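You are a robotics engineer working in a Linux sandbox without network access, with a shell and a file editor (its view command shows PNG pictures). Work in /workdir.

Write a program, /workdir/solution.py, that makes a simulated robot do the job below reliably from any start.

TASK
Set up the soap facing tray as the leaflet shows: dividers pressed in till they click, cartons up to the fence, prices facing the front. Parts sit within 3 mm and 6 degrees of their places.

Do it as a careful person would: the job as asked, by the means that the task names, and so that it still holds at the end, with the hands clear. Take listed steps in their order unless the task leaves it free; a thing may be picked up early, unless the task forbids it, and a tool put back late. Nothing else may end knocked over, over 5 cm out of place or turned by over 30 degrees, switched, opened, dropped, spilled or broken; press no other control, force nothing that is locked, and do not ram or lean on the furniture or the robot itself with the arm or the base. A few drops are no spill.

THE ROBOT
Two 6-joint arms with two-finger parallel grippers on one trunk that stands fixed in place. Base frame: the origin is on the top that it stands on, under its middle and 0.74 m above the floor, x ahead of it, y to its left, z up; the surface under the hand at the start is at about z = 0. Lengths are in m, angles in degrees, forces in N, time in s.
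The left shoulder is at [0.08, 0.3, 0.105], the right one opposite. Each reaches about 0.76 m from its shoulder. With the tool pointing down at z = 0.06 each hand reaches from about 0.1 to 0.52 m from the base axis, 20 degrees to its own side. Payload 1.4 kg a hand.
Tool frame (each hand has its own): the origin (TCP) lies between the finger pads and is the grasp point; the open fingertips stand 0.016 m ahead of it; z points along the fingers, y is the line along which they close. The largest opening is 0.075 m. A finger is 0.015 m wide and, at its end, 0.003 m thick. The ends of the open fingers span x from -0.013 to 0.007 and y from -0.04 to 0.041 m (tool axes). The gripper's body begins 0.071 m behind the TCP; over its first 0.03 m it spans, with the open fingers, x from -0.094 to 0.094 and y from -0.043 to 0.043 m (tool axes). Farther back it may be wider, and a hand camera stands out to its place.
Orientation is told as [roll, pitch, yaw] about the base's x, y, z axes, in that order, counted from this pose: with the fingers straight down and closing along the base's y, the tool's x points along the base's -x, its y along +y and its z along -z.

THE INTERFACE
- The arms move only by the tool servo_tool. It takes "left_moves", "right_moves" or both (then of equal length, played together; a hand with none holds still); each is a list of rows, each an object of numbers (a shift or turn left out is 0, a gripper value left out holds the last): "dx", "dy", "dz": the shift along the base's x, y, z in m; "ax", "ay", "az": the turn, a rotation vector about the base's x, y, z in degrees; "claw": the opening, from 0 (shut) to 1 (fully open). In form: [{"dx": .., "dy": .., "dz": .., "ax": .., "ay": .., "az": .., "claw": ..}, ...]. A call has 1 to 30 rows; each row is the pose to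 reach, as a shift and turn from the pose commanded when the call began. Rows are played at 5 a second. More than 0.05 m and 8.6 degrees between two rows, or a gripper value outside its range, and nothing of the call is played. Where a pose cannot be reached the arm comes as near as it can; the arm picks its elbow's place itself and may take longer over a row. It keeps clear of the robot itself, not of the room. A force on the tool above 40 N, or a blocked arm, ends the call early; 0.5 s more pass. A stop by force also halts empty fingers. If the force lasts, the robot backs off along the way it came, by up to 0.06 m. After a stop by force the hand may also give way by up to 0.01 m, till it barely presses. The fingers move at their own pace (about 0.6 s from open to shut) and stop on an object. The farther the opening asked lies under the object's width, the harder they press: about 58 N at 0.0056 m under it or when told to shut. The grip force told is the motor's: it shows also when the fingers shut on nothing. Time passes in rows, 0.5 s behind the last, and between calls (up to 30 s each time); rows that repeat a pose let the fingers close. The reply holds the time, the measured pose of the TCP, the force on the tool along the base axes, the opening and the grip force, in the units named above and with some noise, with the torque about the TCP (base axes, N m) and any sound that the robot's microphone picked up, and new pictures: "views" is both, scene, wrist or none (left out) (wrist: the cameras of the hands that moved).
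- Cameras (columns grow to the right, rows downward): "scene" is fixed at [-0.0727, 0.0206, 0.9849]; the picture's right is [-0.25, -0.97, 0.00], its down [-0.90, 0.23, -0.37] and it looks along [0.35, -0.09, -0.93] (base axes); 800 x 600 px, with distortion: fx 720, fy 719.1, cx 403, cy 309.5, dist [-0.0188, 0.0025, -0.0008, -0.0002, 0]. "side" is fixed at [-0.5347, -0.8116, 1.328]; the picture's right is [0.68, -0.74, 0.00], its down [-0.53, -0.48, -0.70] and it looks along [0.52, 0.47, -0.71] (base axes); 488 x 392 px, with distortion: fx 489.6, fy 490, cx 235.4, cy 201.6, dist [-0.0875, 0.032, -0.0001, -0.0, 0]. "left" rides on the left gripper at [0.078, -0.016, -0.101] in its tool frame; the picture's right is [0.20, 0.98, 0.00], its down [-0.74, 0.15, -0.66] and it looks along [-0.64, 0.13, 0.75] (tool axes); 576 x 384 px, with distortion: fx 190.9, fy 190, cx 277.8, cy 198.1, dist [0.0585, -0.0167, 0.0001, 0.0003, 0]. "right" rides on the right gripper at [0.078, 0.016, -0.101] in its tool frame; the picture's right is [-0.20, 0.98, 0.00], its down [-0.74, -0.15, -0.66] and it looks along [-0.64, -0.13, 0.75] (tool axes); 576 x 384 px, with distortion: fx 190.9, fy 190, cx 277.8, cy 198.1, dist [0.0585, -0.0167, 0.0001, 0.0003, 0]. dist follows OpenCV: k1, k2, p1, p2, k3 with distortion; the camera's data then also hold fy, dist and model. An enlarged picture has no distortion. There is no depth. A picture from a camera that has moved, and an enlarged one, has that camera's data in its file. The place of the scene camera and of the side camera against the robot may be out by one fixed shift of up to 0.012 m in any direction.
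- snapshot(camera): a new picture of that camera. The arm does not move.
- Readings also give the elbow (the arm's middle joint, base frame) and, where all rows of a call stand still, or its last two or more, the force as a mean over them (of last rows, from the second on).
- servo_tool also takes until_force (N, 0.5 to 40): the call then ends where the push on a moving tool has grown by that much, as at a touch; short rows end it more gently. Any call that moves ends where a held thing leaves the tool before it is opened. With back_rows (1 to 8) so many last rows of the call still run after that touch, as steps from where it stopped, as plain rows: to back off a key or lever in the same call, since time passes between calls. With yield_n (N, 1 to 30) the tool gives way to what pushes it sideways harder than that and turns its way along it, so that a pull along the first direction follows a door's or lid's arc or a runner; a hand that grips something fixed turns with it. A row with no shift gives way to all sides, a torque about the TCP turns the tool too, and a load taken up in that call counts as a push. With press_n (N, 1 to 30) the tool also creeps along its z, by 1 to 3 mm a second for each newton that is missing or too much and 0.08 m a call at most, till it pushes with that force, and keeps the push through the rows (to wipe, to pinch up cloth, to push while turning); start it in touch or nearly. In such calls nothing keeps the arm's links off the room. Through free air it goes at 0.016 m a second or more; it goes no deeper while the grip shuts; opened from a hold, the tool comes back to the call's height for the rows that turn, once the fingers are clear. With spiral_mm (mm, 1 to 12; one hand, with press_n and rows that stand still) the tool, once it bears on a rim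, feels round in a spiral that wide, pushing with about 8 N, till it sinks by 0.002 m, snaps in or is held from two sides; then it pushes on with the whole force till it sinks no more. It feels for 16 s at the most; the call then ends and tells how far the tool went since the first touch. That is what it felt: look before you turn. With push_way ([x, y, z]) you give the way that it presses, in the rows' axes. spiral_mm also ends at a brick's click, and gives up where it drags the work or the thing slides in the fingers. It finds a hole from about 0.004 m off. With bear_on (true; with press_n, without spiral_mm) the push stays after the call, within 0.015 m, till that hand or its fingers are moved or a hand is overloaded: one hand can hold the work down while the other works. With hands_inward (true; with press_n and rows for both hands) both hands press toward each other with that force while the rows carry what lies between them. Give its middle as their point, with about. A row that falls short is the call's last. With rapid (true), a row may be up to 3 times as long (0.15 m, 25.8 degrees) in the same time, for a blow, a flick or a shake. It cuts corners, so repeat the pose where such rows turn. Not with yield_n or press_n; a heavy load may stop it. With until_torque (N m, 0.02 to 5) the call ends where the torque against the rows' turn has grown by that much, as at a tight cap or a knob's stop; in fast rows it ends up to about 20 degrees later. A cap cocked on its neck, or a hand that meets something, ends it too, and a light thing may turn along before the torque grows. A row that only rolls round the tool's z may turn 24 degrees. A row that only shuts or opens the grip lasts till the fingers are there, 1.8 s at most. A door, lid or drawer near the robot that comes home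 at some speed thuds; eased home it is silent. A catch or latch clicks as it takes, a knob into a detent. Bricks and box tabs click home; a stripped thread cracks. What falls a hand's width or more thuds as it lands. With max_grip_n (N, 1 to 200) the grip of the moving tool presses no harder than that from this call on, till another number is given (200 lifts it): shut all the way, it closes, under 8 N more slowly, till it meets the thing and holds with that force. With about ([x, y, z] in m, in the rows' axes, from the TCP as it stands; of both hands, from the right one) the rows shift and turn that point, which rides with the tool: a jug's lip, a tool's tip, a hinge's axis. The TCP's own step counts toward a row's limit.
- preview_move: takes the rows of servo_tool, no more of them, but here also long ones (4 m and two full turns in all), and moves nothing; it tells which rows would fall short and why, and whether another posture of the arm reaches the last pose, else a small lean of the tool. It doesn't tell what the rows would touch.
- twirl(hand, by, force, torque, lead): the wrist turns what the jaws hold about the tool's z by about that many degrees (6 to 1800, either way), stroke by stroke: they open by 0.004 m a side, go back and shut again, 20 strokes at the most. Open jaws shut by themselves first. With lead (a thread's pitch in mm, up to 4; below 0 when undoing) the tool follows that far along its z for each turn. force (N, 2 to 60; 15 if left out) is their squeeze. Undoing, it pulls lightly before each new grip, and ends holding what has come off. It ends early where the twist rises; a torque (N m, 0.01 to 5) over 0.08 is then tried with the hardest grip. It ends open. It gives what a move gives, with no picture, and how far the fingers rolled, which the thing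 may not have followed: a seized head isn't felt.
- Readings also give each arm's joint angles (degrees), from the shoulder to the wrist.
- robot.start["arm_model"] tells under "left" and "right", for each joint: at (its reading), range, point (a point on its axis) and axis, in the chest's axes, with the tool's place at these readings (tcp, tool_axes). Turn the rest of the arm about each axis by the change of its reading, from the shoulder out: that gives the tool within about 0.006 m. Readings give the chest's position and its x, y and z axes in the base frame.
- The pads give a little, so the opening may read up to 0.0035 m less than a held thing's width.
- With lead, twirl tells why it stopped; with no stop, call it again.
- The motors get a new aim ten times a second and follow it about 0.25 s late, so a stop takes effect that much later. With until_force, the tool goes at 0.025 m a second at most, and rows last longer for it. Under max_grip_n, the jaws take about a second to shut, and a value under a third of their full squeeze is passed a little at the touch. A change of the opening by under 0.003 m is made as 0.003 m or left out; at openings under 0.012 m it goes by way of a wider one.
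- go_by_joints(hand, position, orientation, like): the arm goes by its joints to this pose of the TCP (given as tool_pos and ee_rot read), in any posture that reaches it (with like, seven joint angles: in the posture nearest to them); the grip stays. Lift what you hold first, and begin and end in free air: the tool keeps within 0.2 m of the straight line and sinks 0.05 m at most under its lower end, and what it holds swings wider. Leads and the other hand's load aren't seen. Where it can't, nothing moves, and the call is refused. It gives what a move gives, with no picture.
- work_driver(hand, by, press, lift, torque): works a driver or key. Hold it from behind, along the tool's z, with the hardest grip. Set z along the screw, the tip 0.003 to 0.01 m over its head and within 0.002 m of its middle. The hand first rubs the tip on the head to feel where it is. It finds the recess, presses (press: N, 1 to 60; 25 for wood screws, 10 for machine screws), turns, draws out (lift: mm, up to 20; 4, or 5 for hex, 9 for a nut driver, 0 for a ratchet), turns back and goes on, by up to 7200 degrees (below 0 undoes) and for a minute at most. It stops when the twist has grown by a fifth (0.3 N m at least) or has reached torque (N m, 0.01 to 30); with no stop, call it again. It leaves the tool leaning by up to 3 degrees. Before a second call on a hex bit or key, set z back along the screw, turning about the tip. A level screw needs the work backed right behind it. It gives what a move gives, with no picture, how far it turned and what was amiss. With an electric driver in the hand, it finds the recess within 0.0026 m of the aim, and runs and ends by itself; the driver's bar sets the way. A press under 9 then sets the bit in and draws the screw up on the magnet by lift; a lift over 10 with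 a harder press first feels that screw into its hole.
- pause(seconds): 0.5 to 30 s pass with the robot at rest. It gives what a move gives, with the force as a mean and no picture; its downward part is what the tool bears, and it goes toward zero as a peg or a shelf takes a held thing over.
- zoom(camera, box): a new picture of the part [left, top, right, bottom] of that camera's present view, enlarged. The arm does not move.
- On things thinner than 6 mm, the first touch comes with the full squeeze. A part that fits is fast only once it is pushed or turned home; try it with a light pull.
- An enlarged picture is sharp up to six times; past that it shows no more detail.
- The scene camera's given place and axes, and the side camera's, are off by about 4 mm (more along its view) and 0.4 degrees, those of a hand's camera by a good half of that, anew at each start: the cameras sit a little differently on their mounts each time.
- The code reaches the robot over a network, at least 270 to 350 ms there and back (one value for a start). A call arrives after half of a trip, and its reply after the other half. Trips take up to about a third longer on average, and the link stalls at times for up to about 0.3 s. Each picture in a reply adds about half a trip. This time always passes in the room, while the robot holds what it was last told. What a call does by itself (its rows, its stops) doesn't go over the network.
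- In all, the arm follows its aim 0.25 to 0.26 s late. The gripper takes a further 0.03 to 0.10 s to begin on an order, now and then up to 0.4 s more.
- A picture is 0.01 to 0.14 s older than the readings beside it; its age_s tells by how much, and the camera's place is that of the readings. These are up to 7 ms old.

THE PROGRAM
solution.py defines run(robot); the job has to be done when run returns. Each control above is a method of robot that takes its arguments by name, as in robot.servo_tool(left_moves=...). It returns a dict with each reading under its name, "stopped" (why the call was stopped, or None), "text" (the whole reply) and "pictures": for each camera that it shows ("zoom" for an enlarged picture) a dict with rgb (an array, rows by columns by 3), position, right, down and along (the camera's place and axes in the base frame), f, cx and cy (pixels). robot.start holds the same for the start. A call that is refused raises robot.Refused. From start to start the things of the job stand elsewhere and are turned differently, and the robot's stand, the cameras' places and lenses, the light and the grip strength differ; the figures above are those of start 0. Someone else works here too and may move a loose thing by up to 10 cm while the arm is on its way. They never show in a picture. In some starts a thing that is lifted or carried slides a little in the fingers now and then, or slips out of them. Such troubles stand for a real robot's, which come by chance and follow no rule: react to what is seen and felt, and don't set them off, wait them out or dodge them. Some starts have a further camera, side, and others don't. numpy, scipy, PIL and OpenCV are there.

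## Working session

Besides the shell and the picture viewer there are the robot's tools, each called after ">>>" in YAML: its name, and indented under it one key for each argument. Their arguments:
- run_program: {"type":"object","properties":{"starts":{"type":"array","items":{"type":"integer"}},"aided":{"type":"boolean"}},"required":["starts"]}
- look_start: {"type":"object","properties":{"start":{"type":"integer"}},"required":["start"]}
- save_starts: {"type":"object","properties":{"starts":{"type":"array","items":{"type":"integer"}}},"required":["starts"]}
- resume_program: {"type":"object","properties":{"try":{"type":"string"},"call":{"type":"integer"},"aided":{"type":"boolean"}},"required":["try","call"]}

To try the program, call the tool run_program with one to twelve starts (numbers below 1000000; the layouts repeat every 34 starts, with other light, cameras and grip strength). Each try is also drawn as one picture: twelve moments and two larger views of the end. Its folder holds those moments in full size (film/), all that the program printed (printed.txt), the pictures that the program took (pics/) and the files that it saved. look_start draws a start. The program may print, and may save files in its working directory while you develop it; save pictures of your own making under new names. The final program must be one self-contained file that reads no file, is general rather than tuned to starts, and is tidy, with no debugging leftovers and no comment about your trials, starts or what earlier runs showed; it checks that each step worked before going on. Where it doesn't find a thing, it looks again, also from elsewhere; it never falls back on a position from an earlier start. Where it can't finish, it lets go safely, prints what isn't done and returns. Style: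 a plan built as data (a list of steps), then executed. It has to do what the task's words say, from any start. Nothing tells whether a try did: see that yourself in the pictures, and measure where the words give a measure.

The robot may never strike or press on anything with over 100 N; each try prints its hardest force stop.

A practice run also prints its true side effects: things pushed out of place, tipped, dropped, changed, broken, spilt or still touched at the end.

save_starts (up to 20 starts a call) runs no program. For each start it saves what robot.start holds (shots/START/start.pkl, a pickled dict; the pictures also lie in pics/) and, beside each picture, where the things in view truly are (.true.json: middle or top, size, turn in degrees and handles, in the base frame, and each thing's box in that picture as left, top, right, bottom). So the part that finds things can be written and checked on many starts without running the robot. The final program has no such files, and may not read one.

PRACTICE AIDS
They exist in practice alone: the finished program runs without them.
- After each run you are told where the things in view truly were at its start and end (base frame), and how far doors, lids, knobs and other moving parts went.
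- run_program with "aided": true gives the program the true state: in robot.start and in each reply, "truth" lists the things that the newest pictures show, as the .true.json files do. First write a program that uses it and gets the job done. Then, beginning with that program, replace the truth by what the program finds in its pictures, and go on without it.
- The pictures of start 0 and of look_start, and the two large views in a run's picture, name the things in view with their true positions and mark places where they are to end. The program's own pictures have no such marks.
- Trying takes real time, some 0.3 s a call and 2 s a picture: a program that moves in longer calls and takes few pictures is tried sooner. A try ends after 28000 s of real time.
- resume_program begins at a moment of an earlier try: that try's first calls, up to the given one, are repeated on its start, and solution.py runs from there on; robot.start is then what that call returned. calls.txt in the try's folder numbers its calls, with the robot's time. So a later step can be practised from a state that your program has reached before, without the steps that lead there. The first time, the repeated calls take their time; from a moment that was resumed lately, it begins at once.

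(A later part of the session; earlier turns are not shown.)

View /workdir/runs/037_start199/film.png

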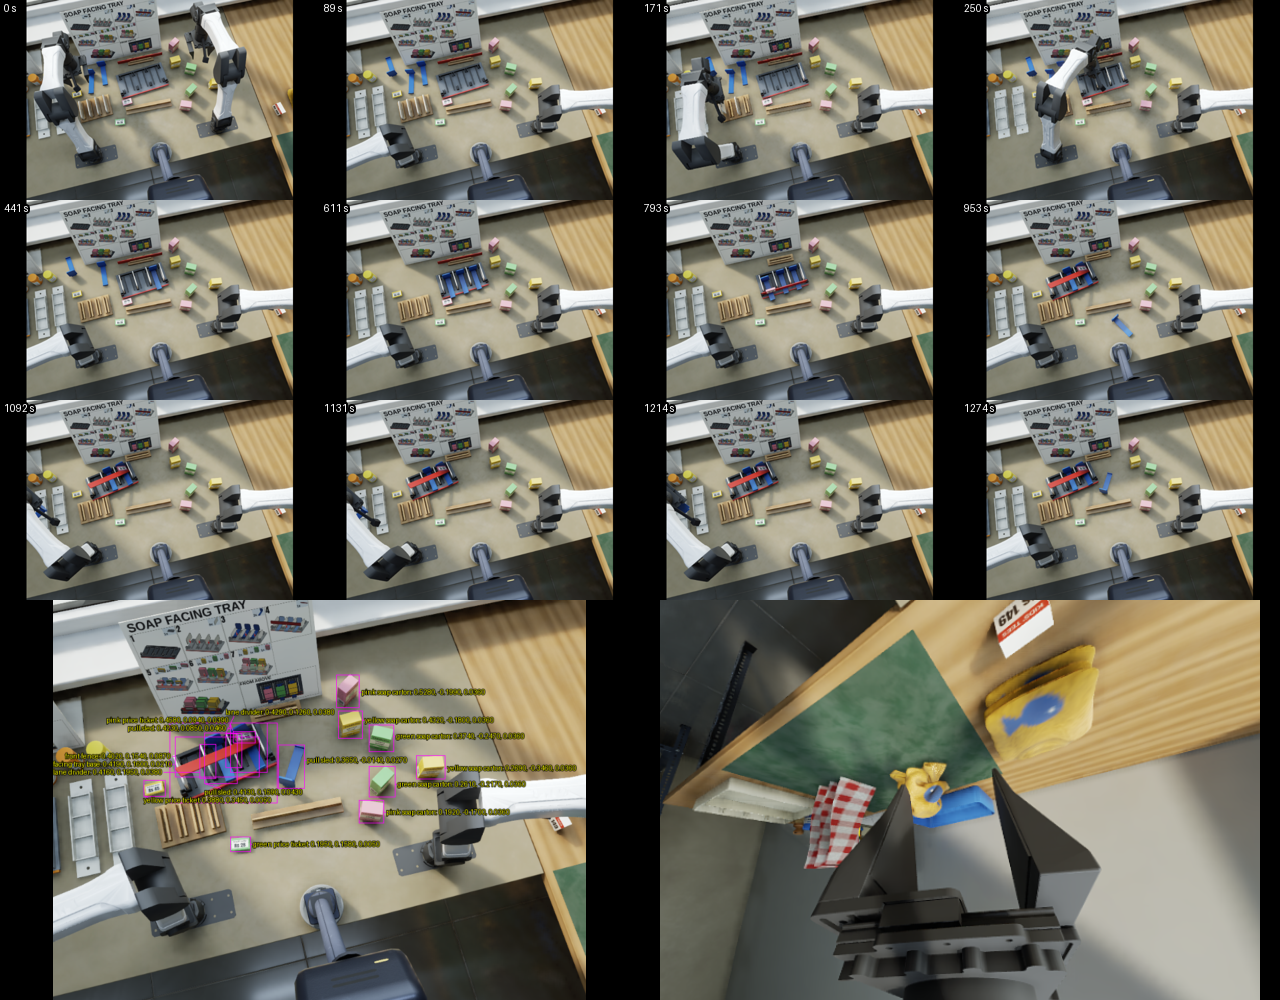

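```bash
cd /workdir; sed -n 359,427p runs/037_start199/trace.txt | grep -v " trim " | cut -c1-200; grep -n "=====\|route\|TROUBLE\|FORGET\|STOPPED\|closed\|at grasp" runs/037_start197/trace.txt | cut -c1-200 | sed -n 22,62p
```

```text
[359] route 3.0 pink ticket [0.296 0.098 0.005] [('right', [[1.0, 0.0, 0.0], [0.0, 0.94, -0.34], [0.0, -0.01, 0.01]]), ('left', [[0.0, 1.0, 0.0], [0.34, 0.0, -0.94], [-0.0, 0.0, 0.02]])] last  
[362] look r OK tra:0.67/442 sle:0.81/104 div:0.79/27 fen:0.75/260 tic:1.00/242 hand [-0.3 -1.5 -1.   0.  -0.1 -0.2] part [ 0.4 -0.1 -0.3  0.   0.  -0. ]  true [-106.1  -90.3    5. ] tilt 90 est-true 
[364] look r OK tra:0.70/347 sle:0.65/91 div:0.76/16 rai:0.42/312 tic:0.90/223 hand [-1.4  1.3 -0.8 -0.1 -0.1  0.3] part [ 0.4 -0.1 -0.2  0.  -0.  -0.1]  true [-106.1  -90.3    5. ] tilt 90 est-true [
[367] at grasp [0.5 0.9 1.1 4.3 4.8 5. ]
[368] closed 0.0473 0.048
[372]    slip? 0.84 [0.85] [-0.  -0.1  0.1  0.4 -0.   0. ]
[372] look r OK tra:0.70/696 sle:0.51/192 div:0.87/43 div:0.97/85 tic:0.84/167 hand [ 0.1  2.9 -1.1  0.2  0.4  0.3] grip [ 0.5 -0.1  0.8  0.   0.6  0.2]  true [ 84.4   1.7 138. ] tilt 57 est-true [-0.
[375] look l OK tra:0.73/169 sle:0.86/93 sle:0.92/24 div:0.90/50 tic:0.74/32 hand [-1.6  0.4  1.1  0.1 -0.2 -0.3] part [ 0.5 -0.2  0.6  0.3  0.3 -0.1]  true [ 84.4   1.7 138. ] tilt 57 est-true [-0.1 
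[378] look l OK sle:0.78/109 div:1.00/35 div:0.89/45 sta:0.93/70 tic:0.59/45 hand [-1.1 -0.9  0.1  0.1  0.  -0.1] part [ 0.9  0.1  0.   0.1 -0.2 -0.4]  true [ 85.4   1.6 138. ] tilt 57 est-true [-0.7 
[383] closed 0.0095 0.010400000000000001
[386]    slip? 0.56 [0.5] [ 1.  -0.  -1.6  0.1  1.3 -0.2]
[386] look l OK sle:0.87/85 div:0.81/33 div:0.97/35 sta:0.92/66 tic:0.56/77 hand [ 0.5  0.7  0.6  0.1 -0.1  0.1] grip [ 0.4  0.7  0.  -0.   0.1  0.1]  true [ 84.4   1.7 137. ] tilt 57 est-true [-0.2  
[389]    slip? 0.53 [0.62] [ 0.5  0.2 -0.1 -0.  -1.2  0.1]
[389] look l OK sle:0.14/168 div:0.88/127 div:0.92/75 sle:0.95/97 tra:0.69/671 tic:0.53/82 hand [-0.9 -0.1  0.2  0.1 -0.2 -0.2] grip [ 1.1  0.4 -0.1 -0.  -1.   0. ]  true [-69.9 -48.9 120. ] tilt 1 es
[391] descent (0, 0.0223) [-0.9  0.3  0.5  0.7  1.4  0.8] [0.1 0.4 1.5]
[392]    slip? 0.58 [0.61] [-0.3 -0.1 -0.2 -0.2 -1.2  0.1]
[392] look l OK sle:0.09/188 div:0.83/162 div:0.87/83 fen:0.77/57 tra:0.67/609 tic:0.58/90 hand [ 0.1  2.2 -0.2  0.1 -0.1  0.1] grip [ 0.6  0.4  0.2 -0.3  0.5  0.1]  true [-72.  -50.8  63. ] tilt 1 es
[395]    slip? 0.55 [0.55] [ 0.2  0.1 -0.1  0.2 -0.6  0.1]
[395] look l OK sle:0.16/184 div:0.82/165 div:0.80/86 sle:0.92/75 tra:0.65/614 tic:0.55/89 hand [-1.2 -0.2 -0.3 -0.1  0.  -0.2] grip [ 1.   0.3  0.3 -0.  -0.6  0.1]  true [-68.1 -52.1  61. ] tilt 2 es
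[400] dropped 0 [-1.   0.4 10.   8.1  3.6 -5.7] [-2.6  2.5  1.3]
[404] down [-0.8 -0.4 -0.5  6.3  4.6  4.3] [-1.7  2.7  1.7]
[405] slid [ 0.5 -0.7  0.1 -2.4  8.4  3.1] [ 0.5 -0.7  0.1 -2.4  8.4  3.1]
[407] RESULT pink ticket False [0.5 0.  0.  0.  0.  0. ]
[412]    seated tray 0.73 0.2 [ 0.1  0.  -0.9] 
[412]    end -1 0.86 -0.9 1818
[412]    end 1 0.93 0.0 1677
[412]    seated fence 0.92 0.2 [ 0.6 -0.8 -4.9]  true [  1.3 -50.2  29. ] tilt 1 est-true [-0.8  1.4 -1.5]
[412]    seated sled 0.74 0.2 [-0.1  0.   1.8]  true [  0.4 -22.1  37. ] tilt 0 est-true [0.  0.5 0. ]
[412]    seated sled 0.39 0.2 [ 0.9  9.2 69.5]  true [-78.  -37.3  41. ] tilt 1 est-true [-1.3 16.7 -4. ]
[412]    inspect sled 0.72 0.2 [-13.    7.3  70.9]  true [-78.  -37.3  41. ] tilt 1 est-true [-0.4  2.7 -4. ]
[412]    seated pink ticket 0.96 0.2 [-0.   1.4  2.7]  true [-70. -51.  42.] tilt 1 est-true [-0.9  1.6 -2. ]
[412]    seated sled 0.68 0.2 [-0.1  0.2  4.2]  true [ 70.5 -22.3  37. ] tilt 0 est-true [-0.5  0.5  0. ]
[412] ===== ('sled', (-70, -21, 37)) 3 740
[412] route 0.7 sled [0.353 0.074 0.037] [('left', [[-1.0, -0.0, -0.0], [0.0, 0.17, -0.98], [0.0, 0.05, 0.02]])] last  
[415] look l OK tra:0.65/763 div:0.98/133 div:0.95/114 tic:0.59/112 sle:0.59/171 hand [-0.1 -0.   0.2  0.  -0.1  0.1] part [0.5 0.3 0.6 0.2 0.1 0. ]  true [-78.  -37.3  41. ] tilt 1 est-true [-0.7  3.
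[416] look l OK tra:0.65/754 div:0.98/132 div:0.95/114 tic:0.60/110 sle:0.66/168 hand [-0.   0.2  0.2  0.   0.   0. ] part [-0.1 -0.1  0.4  0.1  0.1  0.1]  true [-78.  -37.3  41. ] tilt 1 est-true [-0
[419] at grasp [ 1.  -0.3 -0.5 -2.7  1.7 -0.2]
[420] closed 0.0444 0.042
[425]    slip? 0.78 [0.78] [-0.1  0.  -0.   0.2 -0.1 -0. ]
[425] look l FAILED div:0.12/92 div:0.17/96 tic:0.29/24 sle:0.05/196 tra:0.11/624 sle:0.78/200 hand [-0.2  2.9 -1.3  0.3  0.5  0.6] grip [-0.6 -2.  -1.1  0.6  0.3 -0.2]  true [-70.8 -34.9  98. ] tilt 
[426]    slip? 0.81 [0.79] [-0.   0.   0.5 -0.3 -0.2  0.1]
[426] look l FAILED div:0.25/111 div:0.21/90 tic:0.12/24 sle:0.08/187 tra:0.11/707 sle:0.81/189 hand [ 1.  -0.6  2.1 -0.4 -0.4  0.6] grip [-0.9 -2.  -0.9  0.4  0.4 -0.2]  true [-70.8 -34.9  98. ] tilt
[426] TROUBLE the left camera does not show the sled and the tray as expected
[435]    inspect tray 0.06 0.2 [ 1.5  6.1 96.2] 
[435]    inspect tray 0.06 0.2 [ 1.9  6.1 99.1] 
182:[192] at grasp [ 1.  -0.9  0.2 -4.1  0.  -2.5]
183:[193] closed 0.0 0.042
184:[193] TROUBLE the left fingers did not close on the sled
186:[199] ===== ('sled', (70, -21, 37)) 2 345
187:[199] route 1.7 sled [0.45  0.196 0.027] [('left', [[0.0, 1.0, 0.0], [0.64, 0.0, -0.77], [-0.0, 0.05, 0.02]])] last  
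195:[207] at grasp [ -0.    0.9  -0.2 -10.1   3.4  15.4]
196:[208] closed 0.0 0.0049999999999999975
197:[208] TROUBLE the left fingers did not close on the sled
199:[215] ===== ('sled', (70, -21, 37)) 3 367
200:[215] route 1.7 sled [0.47  0.275 0.027] [('left', [[-1.0, -0.0, -0.0], [0.0, 0.64, -0.77], [0.0, 0.05, 0.02]])] last  
209:[225] at grasp [ 1.  -0.7 -0.1 26.6 -7.8  6.3]
210:[226] closed 0.041 0.042
242:[257] ===== ('sled', (0, -21, 37)) 1 426
243:[257] route 1.2 sled [0.455 0.196 0.027] [('left', [[-1.0, -0.0, -0.0], [0.0, 0.34, -0.94], [0.0, 0.05, 0.02]])] last  
252:[265] at grasp [ 0.6  0.6 -0.9 -3.8  5.9  2.2]
253:[266] closed 0.0 0.042
254:[266] TROUBLE the left fingers did not close on the sled
258:[273] ===== ('sled', (0, -21, 37)) 2 451
259:[273] route 2.2 sled [0.455 0.196 0.027] [('left', [[0.0, 1.0, 0.0], [0.34, 0.0, -0.94], [-0.0, 0.05, 0.02]])] last  
270:[284] at grasp [ -2.3   0.3  -0.6 -13.7 -25.7 -16.4]
271:[285] closed 0.0 0.0049999999999999975
272:[285] TROUBLE the left fingers did not close on the sled
276:[293] ===== ('sled', (0, -21, 37)) 3 484
277:[293] route 2.3 sled [0.461 0.196 0.027] [('left', [[-1.0, -0.0, -0.0], [0.0, 0.34, -0.94], [0.0, 0.05, 0.02]])] last  
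286:[301] at grasp [-0.5 -0.   0.4 -0.5 -5.3 10.8]
287:[302] closed 0.0 0.042
288:[302] TROUBLE the left fingers did not close on the sled
292:[309] ===== ('sled', (0, -21, 37)) 4 510
293:[309] route 2.8 sled [0.461 0.196 0.027] [('left', [[-1.0, -0.0, -0.0], [0.0, 0.17, -0.98], [0.0, -0.06, -0.01]])] last  
300:[315] at grasp [-1.  -0.5 -0.2 -0.8 -3.6 -3.6]
301:[316] closed 0.0 0.026000000000000002
302:[316] TROUBLE the left fingers did not close on the sled
306:[323] ===== ('sled', (0, -21, 37)) 5 532
307:[323] route 3.1 sled [0.461 0.196 0.027] [('left', [[0.0, 1.0, 0.0], [0.5, 0.0, -0.87], [-0.0, 0.05, 0.02]])] last  
316:[332] at grasp [ -0.7   0.5  -0.4 -19.3  -8.  -17.7]
317:[333] closed 0.0 0.0049999999999999975
318:[333] TROUBLE the left fingers did not close on the sled
322:[341] ===== ('sled', (0, -21, 37)) 6 562
323:[341] route 3.1 sled [0.461 0.196 0.027] [('left', [[-0.0, -1.0, -0.0], [0.0, 0.0, -1.0], [0.0, 0.05, 0.02]])] [ 0.175 -0.03   0.027]  
331:[348] at grasp [-1.1 -0.3 -0.2  1.2  3.4 -4.1]
332:[349] closed 0.0 0.0049999999999999975
```

```bash
cd /workdir; sed -n 1,58p src/b_models.py; sed -n 80,115p src/b_models.py; ls runs/037_start199/looks | tr '\n' ' ' | cut -c300-700
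```

```text
# ---------------------------------------------------------------- the kit (mm)

# Each paint's tone against the table's: on a level face, and on an upright one.
PAINTS = {
    "table": ((0, 0, 0), (0, 0, 0)), "unknown": ((0, 0, 0), (0, 0, 0)), "finger": ((-1.3, -0.05, -0.2), (-1.3, -0.05, -0.2)),
    "plate": ((-0.01, -0.11, -0.26), (-0.6, -0.07, -0.17)), "black": ((-0.32, -0.1, -0.25), (-1.35, -0.09, -0.25)),
    "wood": ((-0.02, 0.1, 0.13), (-0.75, 0.22, 0.43)), "red": ((-0.06, 0.54, 0.15), (-1.0, 0.86, 0.5)),
    "blue": ((-0.12, -0.45, -0.79), (-0.77, -0.43, -0.91)), "white": ((0.41, -0.04, -0.15), (-0.05, 0.0, -0.04)),
    "pink": ((0.31, 0.13, -0.13), (-0.23, 0.31, 0.03)), "green": ((0.18, -0.27, -0.06), (-0.35, -0.26, 0.16)),
    "sheet": ((0, -0.06, -0.2), (0, -0.06, -0.2)),
    "yellow": ((0.25, 0.01, 0.22), (-0.32, 0.12, 0.76)), "label": ((0.41, -0.05, -0.16), (0.0, 0.0, -0.04))}
PAINT_NUMBER = {name: k for k, name in enumerate(PAINTS)}
PAINT_TONE = np.array(list(PAINTS.values()))

LANES = {"pink": -70, "green": 0, "yellow": 70}
SOCKETS = (-105, -35, 35, 105)
FENCE_Y = -49.4
SIDES = (-1, 1)


def rounded(half, z0, z1, r):
    """The outline of a plate with round upper corners."""
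    arc = np.linspace(0, np.pi / 2, 5)
    corners = [(s * (half - r + r * np.cos(t)), z1 - r + r * np.sin(t)) for s in SIDES for t in arc]
    return corners + [(-half, z0), (half, z0)]


def cheek(middle, side, top):
    """The section of one wall of a slot, with its lead-in."""
    return [(middle + side * a, z) for a, z in ((2.4, 10), (2.4, top - 1.9), (3.85, top), (6.4, top), (6.4, 10))]


def tray_shape():
    solids = [box(-124.6, 124.6, -61.7, 67.1, 0, 10, "plate"), box(-122.9, 122.9, -67.2, -61.7, 2.2, 9.6, "red"),
              box(-111.85, 111.85, 51.05, 60.3, 10, 24.1, "black")]
    solids += [box(x + s * 13.9, x + s * 20.65, -43.4, 51.05, 10, 14.05, "black") for x in LANES.values() for s in SIDES]
    for x in SOCKETS:
        solids += [prism(cheek(x, s, 24.1), 1, *span, "black") for s in SIDES for span in ((32.75, 51.05), (-43.9, -27.4))]
        solids.append(box(x - 6.4, x + 6.4, -46.4, -44.2, 10, 22.05, "black"))
    for s in SIDES:
        solids += [prism(cheek(FENCE_Y, t, 31.9), 0, s * 112.45, s * 120.55, "black") for t in SIDES]
        end_wall = [(s * x, z) for x, z in ((120.55, 10), (120.55, 29.4), (122, 31.9), (124.6, 31.9), (124.6, 10))]
        solids.append(prism(end_wall, 1, FENCE_Y - 6.4, FENCE_Y + 6.4, "black"))
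        solids.append(box(s * 112.45, s * 120.55, FENCE_Y - 2.4, FENCE_Y + 2.4, 10, 15, "black"))
    return Shape(solids)


def ticket_shape(paint):
    section = ((2.3, 0), (5.2, 0), (5.2, -14.7), (3.5, -14.7), (2.3, -12.5))
    legs = [prism([(s * y, z) for y, z in section], 0, -24.1, 24.1, paint) for s in SIDES]
    label = box(-20.25, 20.25, -5.4, -5.2, -10.2, 9, "label")
    return Shape([box(-24.1, 24.1, -5.2, 5.2, 0, 14.85, paint), label] + legs)


def carton_shape(paint):
    """A box with a white band and a wave on its broad faces, and a bar code low on its narrow ones."""
    def band(z0, z1, ink):
    "tray": tray_shape(), "leaflet": leaflet_shape(),
    "rack": Shape([box(-80, 80, -55, 55, 0, 10, "wood")]
                  + [box(x + s * 3, x + s * 9.5, -43, 43, 10, 24, "wood") for x in RACK_SLOTS for s in SIDES]),
    "stand": Shape([box(-70, 70, -20, 20, 0, 10, "wood")] + [box(-58, 58, s * 3.1, s * 9.8, 10, 18, "wood") for s in SIDES]),
    "rail": Shape([box(-114.6, 114.6, -19.9, 19.9, 0, 10, "wood"), box(-110, 110, -2.2, 2.2, 10, 29.6, "wood")]),
    "divider": Shape([prism(rounded(45.7, -23, 23, 14), 0, -2, 2, "white")]),
    "fence": Shape([prism(rounded(120, -12.1, 12.1, 3), 1, -2, 2, "red")]),
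    "sled": Shape([box(-13, 13, -56.9, 57.3, -27, -24.3, "blue"), box(-13, 13, -56.9, -54.3, -24.3, -16.5, "blue"),
                   box(-13, 13, 52.4, 57.3, -24.3, -18.8, "blue"), prism(rounded(20.7, -18.8, 26.8, 7), 1, 52.4, 57.3, "blue")]),
    **{f"{paint} ticket": ticket_shape(paint) for paint in LANES},
    **{f"{paint} carton": carton_shape(paint) for paint in LANES}}


def finger_solids(side, opening, bulk):
    """Three slabs, from the tip up. With bulk 1 they enclose the finger, with 0 they follow its outline."""
    levels = ((16, 5.5, -6, 0, 2.85, 3), (-8, 6.3, -24.7 - 5 * bulk, 0.05, 6.2, 7.5),
              (-32, 8, -45.7 - 8 * bulk, 2.3, 14, 17), (-50, 8, -73 - 22 * bulk, 3, 21.6, 32))
    rings = [[(x, side * (opening / 2 / MM + y), z) for x, outer in ((front, 1), (back, 0.8 + 0.2 * bulk))
              for y in (inner, inner + outer * ((thick if bulk else thin) - inner))]
             for z, front, back, inner, thin, thick in levels]
    return [Solid(rings[k] + rings[k + 1], "finger") for k in range(3)]


def body_solids(camera_y, opening):
    """The gripper's body, its wrist, and the camera on its stalk."""
    wide = max(50, opening / 2 / MM + 33)
    ring = [(-46 + 44 * np.cos(t), 44 * np.sin(t)) for t in np.arange(8) * np.pi / 4]
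    stalk = [(x, y + s * 11, z + t * 13) for x, y, z in ((-20, 0, -128), (70, camera_y, -113)) for s in SIDES for t in SIDES]
    return [box(-95, 7, -wide, wide, -90, -52, "unknown", False), prism(ring, 2, -215, -90, "unknown"),
            box(62, 95, camera_y - 17, camera_y + 17, -124, -88, "unknown"), Solid(stalk, "unknown")]


@lru_cache(maxsize=None)
def hand_shape(sign, opening_mm):
    opening = opening_mm * MM
    return Shape([s for side in SIDES for s in finger_solids(side, opening, 1)] + body_solids(-16 * sign, opening))
10.jpg 0227.jpg 0229.jpg 0236.jpg 0239.jpg 0241.jpg 0261.jpg 0263.jpg 0275.jpg 0278.jpg 0281.jpg 0302.jpg 0304.jpg 0321.jpg 0323.jpg 0333.jpg 0336.jpg 0342.jpg 0362.jpg 0364.jpg 0372.jpg 0375.jpg 0378.jpg 0386.jpg 0389.jpg 0392.jpg 0395.jpg 0415.jpg 0416.jpg 0425.jpg 0426.jpg 0461.jpg 0463.jpg 0470.jpg 0478.jpg 0480.jpg 0488.jpg 0490.jpg 0496.jpg 0504.jpg 0506.jpg 0514.jpg 0515.jpg 0520.jpg 0521.jp
```

```bash
cd /workdir; wc -l src/*.py; cat src/m_job.py
```

```text
   169 src/a_geom.py
   115 src/b_models.py
   376 src/c_fit.py
    95 src/d_kin.py
   272 src/e_find.py
   383 src/f_world.py
   261 src/g_arm.py
   155 src/h_room.py
   360 src/i_plan.py
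    11 src/j_job0.py
   302 src/k_rig.py
   348 src/l_skill.py
   177 src/m_job.py
  3024 total

# ---------------------------------------------------------------- the job

class Job(Hands):
    """Works through a plan. Whether a step is done is judged anew from what the cameras show after every move."""

    TRIES, REFITS, TOLERANCE = 18, 9, 3 * MM

    def __init__(self, robot):
        super().__init__(robot)
        self.steps, self.done, self.aims, self.tries, self.refits = [], {}, {}, Counter(), Counter()

    def seat(self, step):
        return self.tray.pose @ shift(*np.array(step[1]) * MM)

    def occupant(self, step):
        """The part that stands at the step's place, well or badly."""
        near = [t for t in self.world.named(step[0]) if norm(t.place[:2] - self.seat(step)[:2, 3]) < 0.015]
        return near[0] if near else None

    def misfit(self, step):
        """How far the step's part is off its place; infinite if it is not in its seat."""
        part = self.occupant(step) if self.world.named("tray") else None
        if part is None or part.astray or any(arm.load is part for arm in self.arms):
            return np.inf
        if part.kind == "divider" and self.world.is_fast(part):
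            return 0.0
        seats = [self.seat(step) @ T for T in [UPRIGHT] + ALIKE[part.kind]]
        off = min((strays(part, seat) for seat in seats if is_near(part.pose, seat)), default=np.inf)
        return max(off, 0.01) if part.kind == "divider" else off

    def is_done(self, step):
        """A part has to come well within its tolerance, less so with each refit. Once there, it may drift a little."""
        limit = max(min(1.4 + 0.2 * self.refits[step], 2.5), 2.0 * self.done.get(step, False)) * MM
        self.done[step] = self.misfit(step) < limit
        return self.done[step]

    def check_seating(self, step):
        """A part that has just been put in, but does not show where its guides would hold it, must be sitting on them.

        A sled that has one edge on a guide leans."""
        part = self.occupant(step) if self.misfit(step) < np.inf and not self.done.get(step) else None
        if part is None or self.world.is_fast(part):
            return
        level = part.pose
        if part.kind == "sled":
            lean = Freedom([part], level @ shift(0, 0, part.shape.lo[2]), (MM, MM, 0, 0, 6 * DEG, DEG))
            Fit([self.scene.close_up(part.corners)], self.world.things + self.bodies(), [part], [lean], 8)
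            trace('lean', np.round(lean.change * (1e3, 1e3, 1e3, 57, 57, 57), 1), round(off_guides(part.kind, part.pose, self.seat(step)) * 1000, 1))  #DBG
        if off_guides(part.kind, part.pose, self.seat(step)) > 2.6 * MM:
            trace('ON GUIDES', part.name, off_guides(part.kind, part.pose, self.seat(step)))  #DBG
            part.astray, part.doubt = True, 3 * MM
        else:
            part.pose = level

    def correct_aim(self, step):
        """Where a refit has left a part off its place, the next one aims the other way."""
        if self.misfit(step) < np.inf:
            part = self.occupant(step)
            off = (inv(self.seat(step)) @ part.pose)[:3, 3] * HANDLING[part.kind].loose
            self.aims[step] = np.clip(self.aims.get(step, 0) - 0.6 * off, -2 * MM, 2 * MM)

    def goal(self, step):
        """Where to bring the step's part."""
        return self.seat(step) @ shift(*self.aims.get(step, np.zeros(3)) * (self.misfit(step) < np.inf))

    def next_step(self):
        """The first step that is not done, leaving out those whose part is in its seat and cannot be bettered."""
        return next((step for step in self.steps if not self.is_done(step)
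                     and (self.misfit(step) == np.inf or self.refits[step] < self.REFITS)), None)

    def blockers(self, step):
        """The parts of later steps that stand in this step's lane, where its part has to come down."""
        later = [other for other in self.steps[self.steps.index(step) + 1:] if other[0] == step[0] and other[1][0] == step[1][0]]
        return [self.occupant(other) for other in later if self.misfit(other) < np.inf and self.misfit(step) == np.inf]

    def loads(self):
        return [arm.load for arm in self.arms if arm.load]

    def planner(self, part, goal, eager=False):
        return Planner(self.arms, self.world.things, self.clutter, self.tried, part, goal, eager)

    def route(self, step):
        """The legs that bring the step nearer to being done.

        What has fallen on the tray goes first, then what blocks the lane. With no route, the parts are looked at anew."""
        self.look_for("tray")
        blockers = self.blockers(step)
        placed = [self.occupant(other) for other in self.steps if other != step and self.misfit(other) < 0.01 and self.occupant(other) not in blockers]
        self.look_for(step[0], 1 + sum(part.name == step[0] for part in placed))
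        loose = [t for t in self.world.things if t.kind in HOLDS and t not in placed]
        wanted = [t for t in blockers or loose if t.name == step[0] and self.occupant(step) in (None, t)]
        fallen = [t for t in self.world.fallen() if t in loose]
        parts = self.loads() or fallen + [t for t in blockers or wanted if t not in fallen]
        planners = [self.planner(part, self.goal(step), eager) for part in parts for eager in (False, True)]
        for planner in sorted(planners, key=lambda p: (p.part not in fallen, p.eager, p.eager or p.direct[0], norm(p.part.place - self.seat(step)[:3, 3]))):
            _, legs = planner.route(loose) if planner.part in wanted else planner.put_away()
            if legs:
                trace('route', round(_, 1), legs[0].part.name, np.round(legs[0].part.place, 3), [(leg.arm.side, np.round(leg.tool[:3, 1:], 2).T.tolist()) for leg in legs], 'last' if legs[-1].is_last else np.round(legs[-1].to[:3, 3], 3), 'in place' * legs[0].in_place, 'EAGER' * planner.eager)  #DBG
                return legs
        self.world.suspects.update(parts)
        for part in (part for part in parts if part.astray):
            self.world.forget(part)
        raise Trouble(f"no hand can bring the {step[0]} to its place")

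    def regroup(self):
        """Clears the view and looks at the table."""
        for _ in range(3):
            try:
                self.withdraw()
                return self.survey()
            except Trouble as trouble:
                trace('TROUBLE', trouble)  #DBG
                print(f"While drawing back: {trouble}.")
        raise Trouble("the hands cannot get clear")

    def farthest_first(self, stage):
        """Of parts that are alike, the one with the longest way goes first: it has the choice, and empty slots to rest
        in."""
        parts = self.world.named(stage[0][0])
        if not parts or any(step[0] != stage[0][0] for step in stage):
            return stage
        return sorted(stage, key=lambda step: -sum(norm(t.place - self.seat(step)[:3, 3]) for t in parts))

    def attempt(self, step):
        """Makes one move towards a step, and looks at what has come of it."""
        refitted = False
        try:
            legs = self.route(step)
            self.go(legs)
            refitted = legs[0].in_place
        except Trouble as trouble:
            trace('TROUBLE', trouble)  #DBG
            print(f"At the {step[0]}: {trouble}.")
        self.regroup()
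        self.check_seating(step)
        if refitted:
            self.correct_aim(step)

    def work_through(self, plan):
        self.regroup()
        for stage in plan:
            self.steps += self.farthest_first(stage)
            while step := self.next_step():
                self.tries[step] += 1
                self.refits[step] += self.misfit(step) < np.inf
                trace('=====', step, self.tries[step], round(_tm.time() - _T0))  #DBG
                save_state(self)  #DBG
                if self.tries[step] > self.TRIES:
                    raise Trouble(f"the {step[0]} cannot be brought to its place")
                self.attempt(step)

    def finish(self):
        """Sets down whatever is still held, and takes the hands clear."""
        for _ in range(3):
            try:
                self.withdraw()
                for part in self.loads():
                    _, legs = self.planner(part, part.pose).put_away()
                    if legs:
                        self.go(legs)
                        self.withdraw()
                return
            except Trouble as trouble:
                print(f"While finishing: {trouble}.")


def run(robot):
    job = Job(robot)
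    try:
        job.begin()
        job.work_through(PLAN)
    except Trouble as trouble:
        print(f"Giving up: {trouble}.")
    job.finish()
    for step in (step for stage in PLAN for step in stage if job.misfit(step) > Job.TOLERANCE):
        print(f"Not done: the {step[0]} at {step[1]} mm on the tray.")
```

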